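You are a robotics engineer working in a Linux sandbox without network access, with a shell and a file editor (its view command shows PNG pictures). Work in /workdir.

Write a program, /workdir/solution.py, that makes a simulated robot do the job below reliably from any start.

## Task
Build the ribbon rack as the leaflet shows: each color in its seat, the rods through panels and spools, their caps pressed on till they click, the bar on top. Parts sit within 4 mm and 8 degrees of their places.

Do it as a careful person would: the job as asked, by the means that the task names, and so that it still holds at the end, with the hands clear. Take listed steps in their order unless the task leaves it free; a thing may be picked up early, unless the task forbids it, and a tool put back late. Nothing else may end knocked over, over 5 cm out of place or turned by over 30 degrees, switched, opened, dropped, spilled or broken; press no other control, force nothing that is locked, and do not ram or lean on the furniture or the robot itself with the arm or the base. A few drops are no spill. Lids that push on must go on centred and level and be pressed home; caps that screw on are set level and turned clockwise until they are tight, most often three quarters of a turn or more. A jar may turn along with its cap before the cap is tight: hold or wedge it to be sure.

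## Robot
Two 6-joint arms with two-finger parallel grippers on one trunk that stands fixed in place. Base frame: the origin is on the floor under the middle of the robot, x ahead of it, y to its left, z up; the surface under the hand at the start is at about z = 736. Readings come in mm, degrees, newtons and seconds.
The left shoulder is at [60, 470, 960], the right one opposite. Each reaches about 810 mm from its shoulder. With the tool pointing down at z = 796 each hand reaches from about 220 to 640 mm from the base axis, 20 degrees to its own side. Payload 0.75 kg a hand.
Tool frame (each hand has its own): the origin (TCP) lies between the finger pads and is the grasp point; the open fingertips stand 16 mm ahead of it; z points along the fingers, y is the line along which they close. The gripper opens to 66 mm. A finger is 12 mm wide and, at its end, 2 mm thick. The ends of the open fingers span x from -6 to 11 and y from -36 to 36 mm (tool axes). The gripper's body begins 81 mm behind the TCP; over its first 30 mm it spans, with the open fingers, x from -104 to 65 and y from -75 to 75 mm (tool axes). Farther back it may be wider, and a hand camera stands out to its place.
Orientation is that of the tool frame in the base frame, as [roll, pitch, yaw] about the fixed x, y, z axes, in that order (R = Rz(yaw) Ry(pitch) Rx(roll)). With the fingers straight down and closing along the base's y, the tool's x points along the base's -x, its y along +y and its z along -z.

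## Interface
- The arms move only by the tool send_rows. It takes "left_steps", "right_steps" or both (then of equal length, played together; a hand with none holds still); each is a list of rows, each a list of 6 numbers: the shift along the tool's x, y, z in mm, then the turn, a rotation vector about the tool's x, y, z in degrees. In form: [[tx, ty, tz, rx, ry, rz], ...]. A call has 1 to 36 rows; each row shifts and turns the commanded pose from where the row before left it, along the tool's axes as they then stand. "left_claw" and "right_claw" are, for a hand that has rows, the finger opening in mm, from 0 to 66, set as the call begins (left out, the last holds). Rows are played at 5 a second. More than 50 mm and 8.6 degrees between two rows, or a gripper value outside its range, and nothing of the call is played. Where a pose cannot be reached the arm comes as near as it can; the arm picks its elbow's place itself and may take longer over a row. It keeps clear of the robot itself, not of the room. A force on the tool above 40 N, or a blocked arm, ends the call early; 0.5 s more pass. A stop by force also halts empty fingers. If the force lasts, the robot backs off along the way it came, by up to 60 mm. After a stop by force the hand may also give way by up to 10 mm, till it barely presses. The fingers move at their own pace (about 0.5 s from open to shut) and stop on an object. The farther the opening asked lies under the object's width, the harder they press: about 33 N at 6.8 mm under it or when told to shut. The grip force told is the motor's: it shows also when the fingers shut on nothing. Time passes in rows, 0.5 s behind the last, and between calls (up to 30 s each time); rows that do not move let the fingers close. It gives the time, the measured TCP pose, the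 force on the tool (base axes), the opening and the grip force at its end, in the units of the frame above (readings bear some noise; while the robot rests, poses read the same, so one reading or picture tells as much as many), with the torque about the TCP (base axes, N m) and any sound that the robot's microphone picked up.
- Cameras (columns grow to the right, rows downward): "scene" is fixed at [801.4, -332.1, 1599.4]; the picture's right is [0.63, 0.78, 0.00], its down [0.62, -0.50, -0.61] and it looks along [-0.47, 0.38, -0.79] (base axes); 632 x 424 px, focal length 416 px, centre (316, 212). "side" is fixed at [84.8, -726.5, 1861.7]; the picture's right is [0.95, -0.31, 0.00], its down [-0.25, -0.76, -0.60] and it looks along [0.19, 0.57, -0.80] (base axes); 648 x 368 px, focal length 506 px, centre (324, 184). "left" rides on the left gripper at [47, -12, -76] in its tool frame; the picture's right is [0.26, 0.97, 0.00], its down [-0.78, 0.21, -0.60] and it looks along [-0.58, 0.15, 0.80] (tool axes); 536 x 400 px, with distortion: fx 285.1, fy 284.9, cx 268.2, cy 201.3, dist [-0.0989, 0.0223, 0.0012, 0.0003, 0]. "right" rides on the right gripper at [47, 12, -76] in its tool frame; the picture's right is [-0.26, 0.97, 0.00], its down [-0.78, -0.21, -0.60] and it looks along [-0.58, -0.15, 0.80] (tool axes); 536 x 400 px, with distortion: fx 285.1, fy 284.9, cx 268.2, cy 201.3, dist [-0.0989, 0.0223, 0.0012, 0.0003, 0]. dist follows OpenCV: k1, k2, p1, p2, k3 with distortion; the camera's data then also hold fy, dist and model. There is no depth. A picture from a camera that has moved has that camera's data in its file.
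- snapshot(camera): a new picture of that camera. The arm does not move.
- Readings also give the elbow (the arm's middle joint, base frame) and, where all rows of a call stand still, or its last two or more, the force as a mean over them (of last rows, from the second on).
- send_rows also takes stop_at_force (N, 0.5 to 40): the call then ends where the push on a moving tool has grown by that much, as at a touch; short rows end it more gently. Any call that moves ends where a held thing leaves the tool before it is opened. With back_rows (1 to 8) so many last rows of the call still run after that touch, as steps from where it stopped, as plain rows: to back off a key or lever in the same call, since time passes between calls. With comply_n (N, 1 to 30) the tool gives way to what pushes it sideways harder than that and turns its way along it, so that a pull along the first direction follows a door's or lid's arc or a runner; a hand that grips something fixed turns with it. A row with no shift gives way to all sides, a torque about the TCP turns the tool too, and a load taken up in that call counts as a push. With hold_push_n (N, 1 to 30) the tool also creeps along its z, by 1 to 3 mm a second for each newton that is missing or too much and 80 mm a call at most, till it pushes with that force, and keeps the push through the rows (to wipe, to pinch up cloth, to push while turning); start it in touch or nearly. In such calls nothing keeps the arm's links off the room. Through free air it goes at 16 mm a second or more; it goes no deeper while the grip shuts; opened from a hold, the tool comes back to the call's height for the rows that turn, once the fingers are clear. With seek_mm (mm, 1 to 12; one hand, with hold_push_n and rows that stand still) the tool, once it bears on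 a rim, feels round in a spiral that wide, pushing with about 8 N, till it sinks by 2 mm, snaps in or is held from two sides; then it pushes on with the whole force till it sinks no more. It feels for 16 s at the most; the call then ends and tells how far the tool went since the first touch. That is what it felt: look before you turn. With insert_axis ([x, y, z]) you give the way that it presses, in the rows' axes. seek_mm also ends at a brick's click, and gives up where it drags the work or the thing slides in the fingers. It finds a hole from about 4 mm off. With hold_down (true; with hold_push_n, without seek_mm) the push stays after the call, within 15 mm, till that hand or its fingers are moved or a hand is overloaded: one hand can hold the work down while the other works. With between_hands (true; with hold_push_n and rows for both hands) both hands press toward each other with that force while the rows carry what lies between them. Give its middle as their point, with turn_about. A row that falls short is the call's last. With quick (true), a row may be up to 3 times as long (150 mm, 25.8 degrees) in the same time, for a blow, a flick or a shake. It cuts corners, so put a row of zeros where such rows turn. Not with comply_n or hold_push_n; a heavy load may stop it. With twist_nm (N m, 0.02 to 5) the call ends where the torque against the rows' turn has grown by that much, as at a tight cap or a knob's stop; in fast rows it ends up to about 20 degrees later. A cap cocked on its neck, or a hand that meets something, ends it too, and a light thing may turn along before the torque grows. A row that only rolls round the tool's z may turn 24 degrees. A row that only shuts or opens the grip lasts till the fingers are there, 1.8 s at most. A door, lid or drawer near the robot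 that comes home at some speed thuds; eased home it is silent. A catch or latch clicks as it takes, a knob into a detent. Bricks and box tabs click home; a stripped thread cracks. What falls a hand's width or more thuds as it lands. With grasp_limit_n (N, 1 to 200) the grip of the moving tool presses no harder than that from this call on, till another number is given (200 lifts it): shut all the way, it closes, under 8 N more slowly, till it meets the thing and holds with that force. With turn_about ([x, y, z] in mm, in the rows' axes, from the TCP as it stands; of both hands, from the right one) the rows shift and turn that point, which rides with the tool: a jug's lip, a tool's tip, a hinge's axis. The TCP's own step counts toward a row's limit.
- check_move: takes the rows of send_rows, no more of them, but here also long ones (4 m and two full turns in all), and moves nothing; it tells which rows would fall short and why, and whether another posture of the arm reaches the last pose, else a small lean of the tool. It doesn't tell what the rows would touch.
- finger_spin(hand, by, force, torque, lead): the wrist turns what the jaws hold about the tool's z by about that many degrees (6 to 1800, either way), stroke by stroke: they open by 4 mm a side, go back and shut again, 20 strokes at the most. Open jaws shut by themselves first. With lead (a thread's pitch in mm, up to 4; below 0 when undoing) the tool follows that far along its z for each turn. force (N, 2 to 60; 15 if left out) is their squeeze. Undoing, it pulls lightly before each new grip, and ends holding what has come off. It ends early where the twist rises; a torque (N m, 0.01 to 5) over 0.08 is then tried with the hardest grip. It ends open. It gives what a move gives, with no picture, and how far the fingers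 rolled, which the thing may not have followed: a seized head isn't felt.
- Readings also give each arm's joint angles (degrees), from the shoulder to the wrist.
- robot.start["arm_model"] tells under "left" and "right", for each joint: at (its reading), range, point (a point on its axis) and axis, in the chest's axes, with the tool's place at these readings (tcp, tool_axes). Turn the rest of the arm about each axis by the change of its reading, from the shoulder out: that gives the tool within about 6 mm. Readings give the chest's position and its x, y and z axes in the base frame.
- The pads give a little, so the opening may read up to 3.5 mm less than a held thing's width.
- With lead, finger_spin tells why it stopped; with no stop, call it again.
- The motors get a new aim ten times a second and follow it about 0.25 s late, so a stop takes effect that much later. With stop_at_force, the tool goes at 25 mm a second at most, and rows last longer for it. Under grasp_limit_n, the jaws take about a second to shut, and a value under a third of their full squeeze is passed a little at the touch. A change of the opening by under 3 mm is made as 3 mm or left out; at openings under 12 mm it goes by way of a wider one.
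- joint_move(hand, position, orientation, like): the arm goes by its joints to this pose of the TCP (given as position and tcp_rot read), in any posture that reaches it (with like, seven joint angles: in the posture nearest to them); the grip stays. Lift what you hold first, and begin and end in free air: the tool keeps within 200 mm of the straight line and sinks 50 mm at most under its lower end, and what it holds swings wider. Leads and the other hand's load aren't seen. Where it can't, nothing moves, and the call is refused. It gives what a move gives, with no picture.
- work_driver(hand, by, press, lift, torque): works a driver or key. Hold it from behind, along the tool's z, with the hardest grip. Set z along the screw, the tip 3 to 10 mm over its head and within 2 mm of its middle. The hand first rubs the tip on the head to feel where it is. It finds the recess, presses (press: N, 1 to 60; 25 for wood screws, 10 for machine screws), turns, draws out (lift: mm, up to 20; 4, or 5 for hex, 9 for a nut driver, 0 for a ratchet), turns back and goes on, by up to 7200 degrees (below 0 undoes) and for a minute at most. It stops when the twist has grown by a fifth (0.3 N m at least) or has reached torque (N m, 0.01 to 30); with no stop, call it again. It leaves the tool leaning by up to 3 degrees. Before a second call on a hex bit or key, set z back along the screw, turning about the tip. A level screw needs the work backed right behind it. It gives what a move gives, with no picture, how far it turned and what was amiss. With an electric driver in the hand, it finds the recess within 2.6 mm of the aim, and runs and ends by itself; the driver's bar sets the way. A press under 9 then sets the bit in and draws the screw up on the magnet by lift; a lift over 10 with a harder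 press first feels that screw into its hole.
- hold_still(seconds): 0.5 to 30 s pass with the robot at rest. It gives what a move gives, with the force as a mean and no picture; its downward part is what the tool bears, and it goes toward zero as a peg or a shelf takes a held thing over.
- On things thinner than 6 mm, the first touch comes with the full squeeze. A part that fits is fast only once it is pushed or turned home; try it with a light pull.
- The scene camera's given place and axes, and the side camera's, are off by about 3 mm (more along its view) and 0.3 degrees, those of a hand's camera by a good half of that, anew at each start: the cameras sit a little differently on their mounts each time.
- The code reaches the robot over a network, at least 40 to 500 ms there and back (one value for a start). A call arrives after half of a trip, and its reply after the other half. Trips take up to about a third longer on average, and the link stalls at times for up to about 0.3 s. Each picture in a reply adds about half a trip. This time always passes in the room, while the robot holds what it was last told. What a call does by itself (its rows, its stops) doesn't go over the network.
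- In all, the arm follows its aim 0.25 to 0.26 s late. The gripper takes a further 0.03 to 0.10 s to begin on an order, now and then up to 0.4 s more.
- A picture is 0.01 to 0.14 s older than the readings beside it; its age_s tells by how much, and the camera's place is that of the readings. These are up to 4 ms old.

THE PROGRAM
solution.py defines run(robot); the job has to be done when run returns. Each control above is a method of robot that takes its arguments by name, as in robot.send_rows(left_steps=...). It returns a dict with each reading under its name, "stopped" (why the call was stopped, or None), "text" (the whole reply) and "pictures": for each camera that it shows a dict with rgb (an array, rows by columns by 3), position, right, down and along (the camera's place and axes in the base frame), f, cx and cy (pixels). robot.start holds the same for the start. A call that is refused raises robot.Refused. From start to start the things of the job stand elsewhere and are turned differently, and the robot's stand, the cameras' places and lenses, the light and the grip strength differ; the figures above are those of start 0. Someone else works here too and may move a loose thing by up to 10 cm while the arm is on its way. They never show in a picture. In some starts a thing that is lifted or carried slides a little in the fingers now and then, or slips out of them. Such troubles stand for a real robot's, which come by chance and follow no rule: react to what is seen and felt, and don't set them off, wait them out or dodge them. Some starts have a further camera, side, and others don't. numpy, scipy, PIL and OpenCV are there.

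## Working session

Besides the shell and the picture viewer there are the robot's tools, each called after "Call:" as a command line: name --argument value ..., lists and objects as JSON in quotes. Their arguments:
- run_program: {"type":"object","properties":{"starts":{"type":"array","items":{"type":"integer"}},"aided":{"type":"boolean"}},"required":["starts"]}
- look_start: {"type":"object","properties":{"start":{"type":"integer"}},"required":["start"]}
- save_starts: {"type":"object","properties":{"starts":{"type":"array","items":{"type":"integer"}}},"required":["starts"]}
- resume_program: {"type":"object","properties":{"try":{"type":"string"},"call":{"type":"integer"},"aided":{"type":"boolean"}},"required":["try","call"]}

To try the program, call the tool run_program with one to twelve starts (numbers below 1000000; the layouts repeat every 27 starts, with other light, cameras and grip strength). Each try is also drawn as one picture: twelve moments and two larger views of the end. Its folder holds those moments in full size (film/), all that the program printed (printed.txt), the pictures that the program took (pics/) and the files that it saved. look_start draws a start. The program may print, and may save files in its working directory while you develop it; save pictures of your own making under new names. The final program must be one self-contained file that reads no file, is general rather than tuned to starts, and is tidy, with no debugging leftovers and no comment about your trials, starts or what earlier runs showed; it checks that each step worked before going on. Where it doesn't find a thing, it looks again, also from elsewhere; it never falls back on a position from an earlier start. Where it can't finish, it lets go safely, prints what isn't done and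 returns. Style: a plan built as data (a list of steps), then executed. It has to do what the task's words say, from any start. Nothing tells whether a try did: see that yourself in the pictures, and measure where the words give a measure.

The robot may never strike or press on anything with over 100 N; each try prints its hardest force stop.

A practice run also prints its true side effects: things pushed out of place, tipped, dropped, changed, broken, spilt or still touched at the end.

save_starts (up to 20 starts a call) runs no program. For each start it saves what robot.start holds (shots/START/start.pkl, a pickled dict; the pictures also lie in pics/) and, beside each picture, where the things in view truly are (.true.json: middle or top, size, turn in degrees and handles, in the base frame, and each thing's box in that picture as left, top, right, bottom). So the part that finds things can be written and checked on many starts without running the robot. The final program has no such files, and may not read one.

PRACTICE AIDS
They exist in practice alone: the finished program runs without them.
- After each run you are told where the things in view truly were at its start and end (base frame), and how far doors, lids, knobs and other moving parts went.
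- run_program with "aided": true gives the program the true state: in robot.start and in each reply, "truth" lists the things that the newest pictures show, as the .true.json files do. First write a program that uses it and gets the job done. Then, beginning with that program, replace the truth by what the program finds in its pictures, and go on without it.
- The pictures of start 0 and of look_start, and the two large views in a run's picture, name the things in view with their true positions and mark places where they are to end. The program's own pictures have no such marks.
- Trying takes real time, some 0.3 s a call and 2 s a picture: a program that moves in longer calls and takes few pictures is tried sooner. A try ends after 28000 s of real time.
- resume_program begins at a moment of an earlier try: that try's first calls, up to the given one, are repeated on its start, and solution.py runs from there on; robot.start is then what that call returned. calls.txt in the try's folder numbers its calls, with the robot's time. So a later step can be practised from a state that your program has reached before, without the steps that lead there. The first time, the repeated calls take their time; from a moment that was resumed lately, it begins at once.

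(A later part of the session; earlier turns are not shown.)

View /workdir/v/a.png

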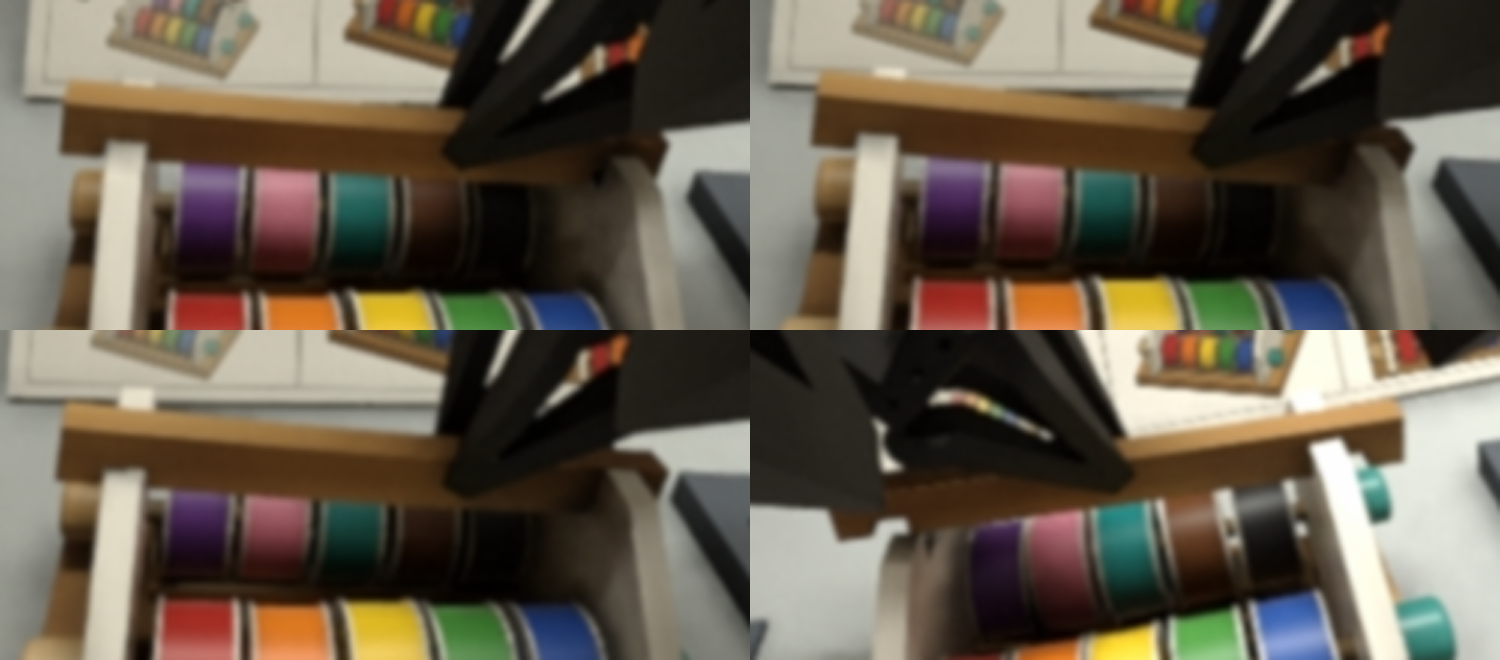

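```bash
cd /workdir/dev && cat final.sh && cat mk.sh && wc -l src/*.py && cat src/85_build.py
```

```text
#!/bin/bash
cd /workdir/dev; python - <<'P'
import glob,re
s=''.join(open(f).read() for f in sorted(glob.glob('src/*.py')))
s=s.replace('''                for hand in HANDS:
                    note("squeeze"''','''                    note("squeeze"''').replace("        before = world.local[name]\n","")
s=re.sub(r'(?m)^ *note\(.*\n','',s)
open('/workdir/dev/final_build.py','w').write(s.rstrip('\n')+'\n')
P
python -m py_compile final_build.py; awk 'length>120{print FILENAME": "FNR": "length": "$0}' final_build.py; grep -n "note(" final_build.py; python -m pyflakes final_build.py 2>&1 | head; wc final_build.py
[ "$1" = go ] && cp final_build.py ../solution.py; true
#!/bin/bash
# mk.sh LAST [RESUME] [SKIP]
cd /workdir/dev; (cat src/*.py wrap.py; echo "LAST=${1:-99}; RESUME='${2:+/workdir/runs/$2}'; SKIP=[${3}]; DROPS={${4}}; GO_ON=bool(DROPS); ATTEMPTS=4 if GO_ON else ATTEMPTS") > ../solution.py; python -m py_compile ../solution.py
[ -n "$2" ] && python -c "import pickle;print('call',pickle.load(open('/workdir/runs/$2','rb'))[1])"; true
    99 src/00_head.py
    75 src/10_solids.py
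   133 src/20_kit.py
   182 src/30_picture.py
    55 src/40_kin.py
   176 src/50_world.py
   261 src/60_sight.py
    84 src/70_drive.py
   112 src/72_reach.py
    89 src/75_body.py
   243 src/80_moves.py
   185 src/82_choose.py
   346 src/85_build.py
    45 src/90_plan.py
  2085 total
# ---------------------------------------------------------------------------------------------------
# The steps of the job

# Per kind of part: its points that enter a seat first, how truly they have to come (along the seat's axes),
# and the view from which the other hand has to watch, if any.
Fitting = collections.namedtuple("Fitting", "points tolerance view", defaults=[None])
FITTING = dict(
    base=Fitting([(0, 0, 0)], (3, 3, 2)),
    spool=Fitting([(0, -14, -18), (0, 14, -18)], (0.9, 1.5, 2)),
    panel=Fitting([(0, -25, -TENON_LENGTH), (0, 25, -TENON_LENGTH)], (0.6, 0.65, 1.8), (0, 35, 130)),
    rod=Fitting([(ROD_LENGTH, 0, 0)], (2, 1, 1)),
    cap=Fitting([(-CAP_LENGTH / 2, 0, 0)], (2, 0.8, 0.8)),
    bar=Fitting([(-PANEL_X, 0, 0), (PANEL_X, 0, 0)], (0.8, 0.6, 1.8), (80, 30, 130)))
PRESSES = (0, 4, 8, 12, 16, 20, 24, 28)  # N
IN_PLACE = play(3, 6)
ATTEMPTS = 8


def off_axis(name, pose, seat):
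    """The angle by which a part is turned from the nearest of its symmetric poses in a seat."""
    turned = inverse(pose) @ seat.pose @ HANDLING[kind_of(name)].symmetries
    return Rotation.from_matrix(turned[:, :3, :3]).magnitude().min()


def nudge(name, seat, attempt, distance, drift):
    """A small motion in the holder's axes for a part that has caught: a shift, or a tilt if it is far in."""
    aside = 0.35 * attempt ** 0.8 * turn(seat.way, 2.4 * attempt)[:3, 1] * FITTING[kind_of(name)].tolerance
    depth = seat.entry - distance
    if depth < 40:
        return shift(*aside - drift)
    pivot = shift(*seat.pose[:3, 3] - seat.way * depth / 4)
    return pivot @ from_step(np.r_[0, 0, 0, np.cross(3 * aside / depth, seat.way)]) @ inverse(pivot)


class Builder(Chooser):
    """Carries out the steps of the plan."""

    def find_missing(self):
        """Looks for all things whose place is not known."""
        missing = [name for name in SEARCH_ORDER if name not in self.world.parent]
        if missing:
            self.search(missing, if_seen=[] if self.bareness.any() else ["printer"])
        if self.world.parent["base"] == "table" and self.world.pose("base")[1, 0] > 0:
            self.world.hand_over("base", "table", turn(Z, np.pi))

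    def offset(self, name, seat):
        """How far a part is from a seat, in the holder's axes."""
        return self.world.pose(name, seat.holder)[:3, 3] - seat.pose[:3, 3]

    def is_seated(self, name, seat):
        return (self.world.parent.get(name) == seat.holder and np.linalg.norm(self.offset(name, seat)) < IN_PLACE[0]
                and off_axis(name, self.world.local[name], seat) < IN_PLACE[3])

    def is_threaded(self, name, seat):
        """Whether a part that goes in from the side is at least partway in."""
        offset = self.offset(name, seat)
        return not seat.way[2] and offset @ seat.way < seat.entry and np.linalg.norm(np.cross(offset, seat.way)) < 6

    def grips(self, hand, name):
        return -5 < self.world.opening[hand] - handling_for(name, self.world.pose(hand, name)).width < 3

    def grasp(self, hand, name, aim):
        """Shuts the fingers on a part, with the tool at that pose on it."""
        world, handling = self.world, handling_for(name, aim)
        self.travel(hand, world.pose(name) @ aim @ shift(z=-HOVER))
        self.insist(self.look(hand, name), name, play(0, 0), play(4, 8))
        way = -(world.pose(name) @ aim)[:3, 2]
        self.approach(hand, world.pose(name) @ aim @ shift(z=-18), way, claw=handling.opening)
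        self.look(hand, name)
        self.align(hand, world.pose(name) @ aim, way, np.eye(4), [(3, 0, 10)], (1.3, 1, 1.3))
        self.set_claw(hand, 0)
        note("grasp", name, world.opening[hand], self.reply[f"{hand}_grip_force"])
        if not self.grips(hand, name):
            raise Trouble(f"the {name} is not between the fingers")

    def take(self, name, seat, transfer):
        """Takes hold of a part, and lifts it unless it is threaded into its seat."""
        world, hand, holder = self.world, transfer.hand, self.world.parent[name]
        self.park(other(hand))
        self.grasp(hand, name, transfer.aim)
        tool, place, threaded = world.pose(hand), world.local[name], self.is_threaded(name, seat)
        world.put(name, hand, inverse(transfer.grip), free_play(name, play(1.5, 2.5)))
        world.jostle(holder, 1.5)
        try:
            if not threaded:
                self.slide(hand, shift(z=LIFT) @ tool, 1.5 * SLOW)
            self.look(hand, holder)
        except Trouble:  # the part sticks, or the holder has come along: set it down again
            self.slide(hand, tool, SLOW, touching=True)
            world.put(name, holder, place, free_play(name, play(2, 4)))
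            raise
        note("in hand", step_between(inverse(transfer.grip), world.local[name]) / play(1, 1))

    def raise_if_fallen(self, name, seat):
        """A part that has fallen over is lifted as it lies, and passed to the other hand for its usual grip."""
        world = self.world
        if world.parent[name] not in HANDS and has_fallen(name, world.pose(name)[2, :3]):
            hand, aim = self.best_hold(HANDS, name, FALLEN_HANDLING[kind_of(name)])
            self.take(name, seat, Transfer(0, hand, aim, aim, seat, seat.pose))
        giver = world.parent[name]
        if giver in HANDS and has_fallen(name, -world.pose(giver, name)[:3, 2]):
            tool, aim = self.meeting(giver, name)
            self.travel(giver, tool)
            self.look(giver)
            self.grasp(other(giver), name, aim)
            world.put(name, other(giver), inverse(aim), play(1.5, 2.5))
            self.open_and_leave(giver)
            self.park(giver)
            self.look(other(giver))

    def pick(self, name, seat):
        """Sees to it that a hand holds the part. Tells where it is to go."""
        self.raise_if_fallen(name, seat)
        transfer = self.choose_of_twins(name, seat)
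        note("choice", transfer.cost, transfer.hand, transfer.seat.holder, transfer.seat.pose[:3, 3], "lean", np.arccos(np.clip(-transfer.grip[2, 2], -1, 1)) / DEG)
        if np.isinf(transfer.cost):
            raise Trouble(f"the {name} is out of reach")
        if self.world.parent[name] not in HANDS:
            self.take(name, seat, transfer)
        return transfer

    def tool_at(self, name, transfer, distance, nudged=np.eye(4)):
        """The tool's pose that has the part so far before its seat."""
        return (self.world.pose(transfer.seat.holder) @ nudged @ shift(*distance * transfer.seat.way) @ transfer.goal
                @ self.world.pose(transfer.hand, name))

    def lead_in(self, name, transfer):
        """Lines the held part up with its seat and moves it in. Where it catches, it comes again a little aside."""
        world, hand, seat, fitting = self.world, transfer.hand, transfer.seat, FITTING[kind_of(name)]
        tool_at, way = functools.partial(self.tool_at, name, transfer), self.way_of(seat)
        outside, unturned = tool_at(seat.entry + STAND_OFF), inverse(transfer.goal) @ seat.pose
        to_holder = inverse(world.pose(seat.holder))
        if not self.is_threaded(name, seat):
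            self.travel(hand, shift(z=12) @ outside)
        watched = (fitting.view and seat.holder != "table"
                   and self.watch(other(hand), world.pose(name)[:3, 3] - 20 * Z, fitting.view))

        def distance_seen():
            if watched:
                self.look(other(hand), seat.holder, name)
            sight = self.look(hand, seat.holder)
            if kind_of(name) == "rod" and self.offset(name, seat) @ seat.way > seat.entry + 15:
                self.fit_tilt(sight, name)
            if not self.grips(hand, name):
                raise Trouble(f"the {name} has slipped out of the fingers")
            if np.any(np.array(gap_between(world.pose(hand, name), transfer.grip)) > (7, 10 * DEG)):
                raise Trouble(f"the {name} has slid in the fingers")
            return self.offset(name, seat) @ seat.way

        try:
            distance, drift = distance_seen(), np.zeros(3)
            for attempt in range(8):
                nudged = nudge(name, seat, attempt, distance, drift)
                if distance > seat.entry - min(12, seat.entry / 3):
                    self.approach(hand, tool_at(seat.entry + 8), way)
                    distance = distance_seen()
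                    self.align(hand, tool_at(seat.entry + 2.5, nudged), way, world.local[name] @ unturned, *fitting[:2])
                for stage in [stage for stage in seat.stages if stage < min(distance, seat.entry)]:
                    self.slide(hand, tool_at(stage, nudged), SLOW if stage < 20 else 2 * SLOW, touching=True)
                    if name == "bar" and attempt > 1 and stage < 0:  # rubbed to and fro, its notches find the panels
                        for along in (3, -3, 0):
                            self.slide(hand, tool_at(stage, shift(along)), SLOW, touching=True)
                    world.jostle(seat.holder, 1.5)
                    world.loosen(name, free_play(name, play(0.4, 0.3 if kind_of(name) == "rod" else 0.8)))
                    distance = distance_seen()
                    note(" stage", stage, self.offset(name, seat), step_between(seat.pose, world.pose(name, seat.holder) @ inverse(transfer.goal) @ seat.pose)[3:] / DEG)
                    if distance > stage + (12 if seat.holder == "table" else 3.5):
                        break
                    nudged = np.eye(4) if kind_of(name) == "rod" else nudged
                else:
                    return
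                miss = apply(world.pose(name, seat.holder) @ unturned - seat.pose, fitting.points).mean(0)
                drift = 0.8 * drift + 0.5 * np.clip(miss - miss @ seat.way * seat.way, -1.5, 1.5)
                note("CAUGHT", name, distance, miss, drift)
                self.slide(hand, tool_at(distance + 8), touching=True)
            raise Trouble(f"the {name} does not go in")
        except Trouble:  # back along the way in, so that the hand is free to rise
            if self.grips(hand, name):
                length = max(0, (outside - world.pose(hand))[:3, 3] @ way)
                self.slide(hand, shift(*length * way) @ world.pose(hand), touching=True)
                if (outside - world.pose(hand))[:3, 3] @ way > 2 * HELD_UP:  # it sticks: leave it rather than drag all
                    world.put(name, seat.holder, to_holder @ world.pose(name), free_play(name, play(3, 3)))
            raise

    def open_and_leave(self, hand):
        self.set_claw(hand, min(WIDE_OPEN, self.world.opening[hand] + LET_GO + 1))
        self.slide(hand, self.world.pose(hand) @ shift(z=-HOVER))
        self.set_claw(hand, WIDE_OPEN)

    def inspect(self, hand, name):
        """Looks where a part has come to rest."""
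        world, holder = self.world, self.world.parent[name]
        threaded = kind_of(name) == "rod" and holder == "base"
        sight = self.look(hand, holder)
        before = world.local[name]
        if threaded:
            self.insist(sight, name, play((3, 0.4, 0.4), 0.2), play((10, 0.6, 0.6), 0.3))
        else:
            self.insist(sight, name, play(1.2, 2), play(6, 12))
        note("seated", name, (world.local[name] - before)[:3, 3], gap_between(world.local[name], before)[1] / DEG, sight.edge_match(world, [name])[:2], sight.colour_match(world, [name]))

    def let_go(self, name, transfer):
        self.world.put(name, transfer.seat.holder, transfer.goal, play(0, 0))
        self.world.jostle(transfer.seat.holder, 0.7)
        self.open_and_leave(transfer.hand)
        if not self.clicked:
            self.inspect(transfer.hand, name)

    def squeeze(self, aims, forces, way):
        """Takes both hands from one aim (joint readings) to another while their push on each other changes evenly."""
        rows = {}
        for hand in HANDS:
            torques = np.outer(np.linspace(*forces, 6), self.torques(hand, self.world.joints[hand], -SIDE[hand] * way))
            start, *path = np.linspace(aims[0][hand], aims[1][hand], 6)
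            rows[hand] = self.drives[hand].rows(start, path, torques)
        self.send(rows)

    def press_together(self, name, transfer, rod):
        """Presses the cap in the right hand ever harder against the rod in the left, till it clicks or a grip gives."""
        world, way = self.world, self.way_of(transfer.seat)
        tools = dict(left=shift(*way * np.clip(-self.offset(rod, SEATS[rod]) @ X, 0, 4)) @ world.pose("left"),
                     right=self.tool_at(name, transfer, 0))
        home = {hand: world.readings_for(hand, tools[hand]) for hand in HANDS}
        aims = [dict(world.joints), home]
        with contextlib.suppress(Trouble):  # a stop ends the press, and takes the push off by itself
            for forces in itertools.pairwise(PRESSES):
                self.squeeze(aims[-2:], forces, way)
                for hand in HANDS:
                    note("squeeze", forces, hand, self.world.pose(hand, "base")[:3, 3], (home[hand] - self.world.joints[hand]) / DEG, self.reply[f"{hand}_ft_force"], self.world.opening[hand])
                aims.append({hand: aims[-1][hand] + 0.5 * (home[hand] - world.joints[hand]) for hand in HANDS})
                past_home = sum(SIDE[hand] * (tools[hand] - world.pose(hand))[:3, 3] @ way for hand in HANDS)
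                note("past", forces[1], past_home)
                if self.clicked or past_home > 7:
                    break
            self.squeeze([aims[-2], dict(world.joints)], (forces[1], 0), way)
        world.jostle("base", 3)

    def make_handy(self, name):
        """Moves the base if the hands cannot work at both its ends; first the bar, if that makes room for it."""
        world, without_bar = self.world, self.imagined()
        present = self.awkwardness(world.local[name]) if world.parent[name] == "table" else np.inf
        if present < AWKWARD:
            return True
        without_bar.world.forget("bar")
        (cost, place), (least, wanted) = self.handy_place(), without_bar.handy_place()
        note("handy", present, cost, place and place.pose[:2, 3], least, wanted and wanted.pose[:2, 3])
        if least + STOPOVER_COST < cost or world.parent["bar"] in HANDS:
            aside = [stop for stop in self.stopovers("bar") if gap_between(wanted.pose, stop.pose)[0] > 220]
            if aside:
                name, cost, place = "bar", least, min(aside, key=lambda stop: self.choose("bar", stop).cost)
        if cost + STOPOVER_COST >= present:
            return True
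        self.set_in(name, place)
        world.forget(name)
        return False

    def set_in(self, name, seat):
        """Moves a part to its seat, or one stop nearer to it. True once it is seen there."""
        if self.is_seated(name, seat):
            cost, hand, aim, *_ = self.choose(name, seat)
            if np.isfinite(cost):
                self.travel(hand, self.world.pose(name) @ aim @ shift(z=-HOVER))
                self.inspect(hand, name)
        else:
            transfer = self.pick(name, seat)
            self.lead_in(name, transfer)
            self.let_go(name, transfer)
        return self.is_seated(name, seat)

    def press_on(self, name, seat, rod):
        """Like set_in, for a cap: the left hand holds the rod against the push. True once the cap has clicked."""
        if self.clicked:
            return True
        transfer = self.pick(name, seat)
        if transfer.seat is seat:
            self.grasp("left", rod, self.best_hold(["left"], rod, HANDLING["rod"])[1])
            self.world.jostle("base", 1.5)
            self.lead_in(name, transfer)
            self.press_together(name, transfer, rod)
            self.let_go(name, transfer)
            self.open_and_leave("left")
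        else:
            self.lead_in(name, transfer)
            self.let_go(name, transfer)
        return self.clicked

    def lay_down(self, hand, name):
        """Lowers a part onto the bare table, however it lies in the fingers, and lets it go."""
        world = self.world
        balls = np.vstack([hand_balls(WIDE_OPEN), part_balls(SHAPES[name], world.pose(name, hand))])
        upright = shift(z=np.max(balls[:, 2] + balls[:, 3]) + 2) @ turn(Y, np.pi)
        tools = np.array([world.pose("table") @ shift(*spot) @ upright for spot in TABLE_SPOTS])
        cluttered = KDTree(TABLE_SPOTS[self.bareness <= 0]).query(TABLE_SPOTS)[0] < 50
        costs = (strain(hand, tools) + np.linalg.norm(TABLE_SPOTS[:, :2] - HANDY_SPOT, axis=1) / 50
                 + 50 * cluttered + 100 * (self.room(hand, tools, balls) < 1))
        self.travel(hand, shift(z=STAND_OFF) @ tools[costs.argmin()])
        self.slide(hand, tools[costs.argmin()], SLOW, touching=True)
        world.forget(name)
        self.open_and_leave(hand)

    def stand_clear(self):
        """Puts down what the hands hold, and takes them out of the way."""
        for hand in HANDS:
            for name in self.world.things(hand):
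                transfers = [self.choose(name, place) for place in self.stopovers(name)]
                transfer = min(transfers, key=lambda transfer: transfer.cost, default=None)
                with contextlib.suppress(Trouble):
                    if transfer and np.isfinite(transfer.cost):
                        self.lead_in(name, transfer)
                        self.let_go(name, transfer)
            with contextlib.suppress(Trouble):
                for name in self.world.things(hand):
                    self.lay_down(hand, name)
            with contextlib.suppress(Trouble):
                self.park(hand)

    def recover(self, part):
        """Gets both hands into free air. What they no longer hold, or a part on the table, is to be found anew."""
        world = self.world
        world.waver()
        if world.parent.get(part) == "table":
            world.forget(part)
        for hand in HANDS:
            for name in world.things(hand):
                if not self.grips(hand, name):
                    world.forget(name)
            with contextlib.suppress(Trouble):
                if not world.things(hand):
                    self.open_and_leave(hand)

    def carry_out(self, action, name, *details):
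        """Works at a step of the plan till it is done."""
        self.setbacks, self.clicked = 0, False
        for _ in range(ATTEMPTS):
            try:
                self.find_missing()
                if getattr(self, action)(name, *details):
                    return
            except Trouble as trouble:
                print(f"Trouble with the {name}: {trouble}")
                note("TROUBLE", trouble)
                self.setbacks += 1
                self.recover(name)
        raise Trouble(f"the {name} is not in its place after {ATTEMPTS} attempts")
```

```bash
cd /workdir/dev && cat src/90_plan.py src/82_choose.py
```

```text
# ---------------------------------------------------------------------------------------------------
# The plan, in the leaflet's order. In the base, x runs to the right and y to the back.

def spool_row(y, *colours):
    return [("set_in", f"{colour} spool", Seat(shift((number - 2) * SEAT_PITCH, y, AXIS_Z), Z, DIVIDER_HEIGHT))
            for number, colour in enumerate(colours)]


def panel_seat(x):
    return Seat(shift(x, 0, PANEL_Z), Z, TENON_LENGTH, (9, -0.5))


def rod_seat(y):
    return Seat(shift(-PANEL_X - 5, y, AXIS_Z), -X, ROD_LENGTH, (155, 110, 65, 28, 8, -0.5), hands=["left"])


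def cap_seat(y):
    return Seat(shift(CAP_X, y, AXIS_Z), X, CAP_BORE, (1,), hands=["right"])


PLAN = [
    ("make_handy", "base"),
    *spool_row(ROW_Y, "purple", "pink", "teal", "brown", "black"),
    *spool_row(-ROW_Y, "red", "orange", "yellow", "green", "blue"),
    ("set_in", "first panel", panel_seat(-PANEL_X)),
    ("set_in", "second panel", panel_seat(PANEL_X)),
    ("set_in", "first rod", rod_seat(ROW_Y)),
    ("set_in", "second rod", rod_seat(-ROW_Y)),
    ("press_on", "first cap", cap_seat(ROW_Y), "first rod"),
    ("press_on", "second cap", cap_seat(-ROW_Y), "second rod"),
    ("set_in", "bar", Seat(shift(z=PANEL_Z + NOTCH_Z - BAR_NOTCH), Z, PANEL_TOP - NOTCH_Z + BAR_NOTCH, (8, -0.5)))]
SEATS = {name: details[0] for _, name, *details in PLAN if details}


def run(robot):
    builder = Builder(robot)
    for number, step in enumerate(PLAN):
        try:
            builder.carry_out(*step)
        except Trouble as trouble:
            print(f"Giving up: {trouble}. Not in place: " + ", ".join(name for _, name, *_ in PLAN[number:]))
            break
    else:
        print("The rack is built.")
    builder.stand_clear()
# ---------------------------------------------------------------------------------------------------
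# Choosing hands and grips

# A part's pose in a holder, the direction from which it goes in there, over what length it is guided, at which
# distances from home its way in is checked, which hands may bring it, and a cost for resting there loosely.
Seat = collections.namedtuple("Seat", "pose way entry stages holder hands risk", defaults=[(-0.5,), "base", HANDS, 0])
# The tool's pose on the part before the fingers shut (aim) and after (grip), and the part's pose in the holder.
Transfer = collections.namedtuple("Transfer", "cost hand aim grip seat goal")
MOST_LEAN, STOPOVER_COST, LET_GO = 72 * DEG, 2.5, 10.0
AWKWARD, HANDY, HANDY_SPOT, MEETING_POINT = 12.0, 3.2, (410, 110), (400, 0, 160)
BETWEEN_ROWS = [Seat(shift(x, 0, PLATE_TOP + TENON_LENGTH) @ turn(Z, 90 * DEG), Z, 45, (12, -1), risk=1.5)
                for x in (-25, 0, 25)]


class Chooser(Mover):
    """Finds out which hand can bring a part to its seat, and with which grip."""

    setbacks = 0  # in the step at hand; after one, other grips and stopovers get a chance

    def way_of(self, seat):
        return self.world.pose(seat.holder)[:3, :3] @ seat.way

    def hold_costs(self, hand, name, tools, way_out, width, opening):
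        """For each tool pose on a part: the cost of being there, and of leaving with the part or without it."""
        lean = np.arccos(np.clip(-tools[..., 2, 2], -1, 1))
        costs, upright = np.full(lean.shape, np.inf), lean < MOST_LEAN
        if upright.any():
            tools = tools[upright]
            passed = np.array([tools, tools @ shift(z=-25), tools @ shift(z=-HOVER), shift(*way_out) @ tools])
            strains = strain(hand, passed)
            effort = (lean[upright] / (60 * DEG)) ** 2 + strains[0] + 0.4 * strains.max(0)
            for poses, gap in zip([tools, *passed], (width - 3, opening, opening, WIDE_OPEN, width - 3)):
                fair = np.flatnonzero(np.isfinite(effort))
                room = self.room(hand, poses[fair], hand_balls(gap), (name, other(hand)))
                brushing = np.select([room > 0.5, room > -2], [0, 7 - 3 * room], np.inf)
                effort[fair] += (np.maximum(0, 4.5 - room) / 3) ** 2 + brushing
            costs[upright] = effort
        return costs

    def taking_costs(self, hand, name, handling):
        """Tool poses on a part that lead to each of its grips (one column a grip), and what they cost."""
        turns = np.vstack(ROLLS[:, None] @ ENDS) if name == "bar" else handling.symmetries
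        aims = turns[:, None] @ handling.grips
        tools = self.world.pose(name) @ aims
        return aims, self.hold_costs(hand, name, tools, LIFT * Z, handling.width, handling.opening)

    def best_hold(self, hands, name, handling):
        """Which of the hands takes hold of a part the most easily, and the tool's pose on the part."""
        aims, costs = map(np.array, zip(*(self.taking_costs(hand, name, handling) for hand in hands)))
        best = np.unravel_index(np.argmin(costs + handling.grip_costs), costs.shape)
        note("hold", costs[best], best)
        if np.isinf(costs[best]):
            raise Trouble(f"the {name} is out of reach")
        return hands[best[0]], aims[best]

    def putting_costs(self, hand, name, seat, grips, opening=None):
        """The cost of putting a part into a seat, for each of its symmetries and each of those grips."""
        handling = HANDLING[kind_of(name)]
        released = self.world.pose(seat.holder) @ shift(*max(0, seat.stages[-1]) * seat.way) @ seat.pose
        tools = released @ handling.symmetries[:, None] @ grips
        way_out = self.way_of(seat) * (seat.entry + STAND_OFF)
        return (self.hold_costs(hand, name, tools, way_out, handling.width, opening or handling.width + LET_GO)
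                + (0 if hand in seat.hands else np.inf))

    def is_free(self, name, place, margin):
        """Whether a thing would stay so far from all others in that place, its holder apart."""
        world, balls = self.world, part_balls(SHAPES[name], place.pose)
        others = [(SHAPES[thing], world.pose(thing)) for thing in world.things() if thing not in (name, place.holder)]
        return clearance(world.pose(place.holder)[None], balls, others, 0)[0] > margin

    def table_places(self, name, spots, headings, risk=0):
        """Places on the bare table where a thing fits."""
        for spot, angle in itertools.product(np.reshape(spots, (-1, 2)), headings):
            pose = shift(*spot) @ turn(Z, angle * DEG) @ RESTING[kind_of(name)][0]
            place = Seat(pose, Z, 20, (-2,), "table", risk=risk)
            if np.sum(self.bareness[spots_under(name, pose)] < 0) < 4 and self.is_free(name, place, 6):
                yield place

    def stopovers(self, name):
        """Free places where a part can wait to be taken anew."""
        kind = kind_of(name)
        places = [seat for part, seat in SEATS.items() if kind_of(part) == kind and part != name and seat.way[2]]
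        places += [Seat(pose, Z, TENON_LENGTH, holder=holder) for holder, parts in PACKING.items()
                   for part, pose in parts.items() if kind_of(part) == kind]
        if kind == "panel":
            places += BETWEEN_ROWS
        if kind in ("cap", "bar", "base"):
            places += self.table_places(name, grid((300, -120), (520, 150), 52), (-135, -90, -45), risk=3)
        return [place for place in places if self.world.lineage(place.holder) and self.is_free(name, place, 1)]

    def choose(self, name, seat):
        """The best transfer of a part to a seat; or to a stopover, if no one grip serves well at both ends."""
        handling, holder = HANDLING[kind_of(name)], self.world.parent[name]
        whims = functools.partial(np.random.default_rng(self.setbacks).uniform, 0, min(self.setbacks, 3) / 2)
        if holder in HANDS:
            grips, grip_costs = self.world.pose(holder, name)[None], 0
            here = {holder: (grips[None], np.zeros((1, 1)))}
        else:
            grips, grip_costs = handling.grips, handling.grip_costs + whims(len(handling.grips))
            here = {hand: self.taking_costs(hand, name, handling) for hand in HANDS}

        def transfer(hand, place, onward=0):
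            (aims, taking), putting = here[hand], self.putting_costs(hand, name, place, grips)
            costs = taking.min(0) + putting.min(0) + grip_costs + onward
            best = costs.argmin()
            return Transfer(costs[best], hand, aims[taking[:, best].argmin(), best], grips[best], place,
                            place.pose @ handling.symmetries[putting[:, best].argmin()])

        def by_grip(place, opening=None):
            return np.array([self.putting_costs(hand, name, place, handling.grips, opening).min(0) for hand in HANDS])

        choices, finish = [transfer(hand, seat) for hand in here], by_grip(seat)
        if min(choice.cost for choice in choices) > np.min(finish + handling.grip_costs) + STOPOVER_COST:
            places = self.stopovers(name)
            there = np.reshape([by_grip(place, handling.opening) for place in places], (-1, *finish.shape))
            tolls = STOPOVER_COST + whims(len(places)) + [place.risk for place in places]
            for _ in range(3):
                onward = np.min(there + handling.grip_costs + finish, (1, 2)) + tolls
                finish = np.minimum(finish, np.min(there + onward[:, None, None], 0, initial=np.inf))
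            choices += [transfer(hand, place, cost) for place, cost in zip(places, onward) if np.isfinite(cost)
                        for hand in here if np.isfinite(here[hand][1].min())]
            if holder in HANDS:  # a part that has turned in the fingers may have to be let go a little short
                choices += [transfer(holder, place._replace(stages=(gap,)), cost + 2 * gap)
                            for place, cost in zip(places, onward) for gap in (3, 6, 9, 13)]
        return min(choices, key=lambda choice: choice.cost)

    def choose_of_twins(self, name, seat):
        """Like choose, but the part trades names with its twin if that one is easier to get."""
        transfer, twin = self.choose(name, seat), name.replace("first", "second")
        if twin != name and self.world.parent[name] == self.world.parent.get(twin) != "base":
            rival = self.choose(twin, seat)
            if rival.cost < transfer.cost:
                self.world.swap(name, twin)
                return rival
        return transfer

    def meeting(self, giver, name):
        """The tool's pose in which a hand holds a part out, and the pose on the part in which the other takes it."""
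        handling, grip = HANDLING[kind_of(name)], self.world.pose(giver, name)
        aims = (handling.symmetries[:, None] @ handling.grips).reshape(-1, 4, 4)
        room = clearance(aims, hand_balls(WIDE_OPEN), [(HAND_BULK, grip)], -np.inf)
        angles = np.array(list(itertools.product(range(0, 360, 30), (30, 45, 60), range(0, 360, 45)))) * DEG
        offers = np.array([self.world.pose("table") @ shift(*MEETING_POINT) @ turn(Z, yaw) @ turn(Y, np.pi - lean)
                           @ turn(Z, roll) for yaw, lean, roll in angles])[:, None]
        costs = np.tile(handling.grip_costs, len(handling.symmetries)) + ((40 - room) / 15) ** 2
        for hand, tools in ((giver, offers), (other(giver), offers @ inverse(grip) @ aims)):
            from_own_side = tools[..., :3, 2] @ unit(SIDE[hand] * Y - Z)
            costs = costs + strain(hand, tools) + strain(hand, tools @ shift(z=-HOVER)) - 6 * from_own_side
        offer, aim = np.unravel_index(costs.argmin(), costs.shape)
        note("meeting", costs.min() + 12, room[aim], angles[offer] / DEG, aims[aim][:3, 2], aims[aim][:3, 3])
        return offers[offer, 0], aims[aim]

    def imagined(self):
        """A copy to try things out on."""
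        trial = copy.copy(self)
        trial.world = self.world.copy()
        return trial

    def awkwardness(self, pose):
        """How hard it would be to put in panels, rods and caps with the base in that pose on the table."""
        trial, cost = self.imagined(), 0
        trial.world.put("base", "table", pose, SEATED)
        for name, seat in SEATS.items():
            if kind_of(name) == "panel":
                cost += max(0, trial.choose_of_twins(name, seat).cost - AWKWARD)
            trial.world.put(name, "base", seat.pose, SEATED)
            if len(seat.hands) == 1 and np.isfinite(cost):
                handling = HANDLING[kind_of(name)]
                cost += np.min(trial.putting_costs(*seat.hands, name, seat, handling.grips) + handling.grip_costs)
        return cost

    def handy_place(self):
        """The free place for the base that is the easiest to bring it to and to work at, after its cost."""
        spots = sorted(grid((340, -150), (530, 290), 8).reshape(-1, 2),
                       key=lambda spot: np.linalg.norm((spot - HANDY_SPOT) / (2, 3)))
        least, best = np.inf, None
        for place in itertools.islice(self.table_places("base", spots, (-98, -110, -86)), 70):
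            cost = self.awkwardness(place.pose) + self.choose("base", place).cost
            if cost < least:
                least, best = cost, place
            if least < HANDY:
                break
        return least, best
```

```bash
cd /workdir/dev && rm -rf src_bak12 && cp -r src src_bak12 && ./final.sh go && head -60 ../solution.py && grep -n "open(\|pickle\|truth" ../solution.py
```

```text
python3.13: No module named pyflakes
  2064  12832 109495 final_build.py
"""Builds the ribbon rack with two soft arms.

The cameras' pictures are matched against models of the parts; one Kalman filter holds the places of
all things together with the errors of the arms and the cameras. The job is the list PLAN at the end
of this file. Lengths are in mm, angles in radians, forces in N.
"""
import collections
import contextlib
import copy
import functools
import itertools

import cv2
import numpy as np
from scipy.spatial import ConvexHull, KDTree
from scipy.spatial.transform import Rotation

DEG = np.pi / 180
X, Y, Z = np.eye(3)
HANDS = ("left", "right")


class Trouble(Exception):
    """A step did not work out."""


# ---------------------------------------------------------------------------------------------------
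# Rigid motions

def unit(v):
    return v / np.maximum(np.linalg.norm(v, axis=-1, keepdims=True), 1e-12)


def skew(v):
    return np.array([[0, -v[2], v[1]], [v[2], 0, -v[0]], [-v[1], v[0], 0]], float)


def shift(x=0.0, y=0.0, z=0.0):
    pose = np.eye(4)
    pose[:3, 3] = x, y, z
    return pose


def turn(axis, angle):
    k, pose = skew(axis), np.eye(4)
    pose[:3, :3] += np.sin(angle) * k + (1 - np.cos(angle)) * k @ k
    return pose


def inverse(pose):
    back = np.eye(4)
    back[:3, :3] = pose[:3, :3].T
    back[:3, 3] = -pose[:3, 3] @ pose[:3, :3]
    return back


def rigid(pose):
    """The nearest pose whose axes are truly square."""
    left, _, right = np.linalg.svd(pose[:3, :3])
    square = shift(*pose[:3, 3])
```

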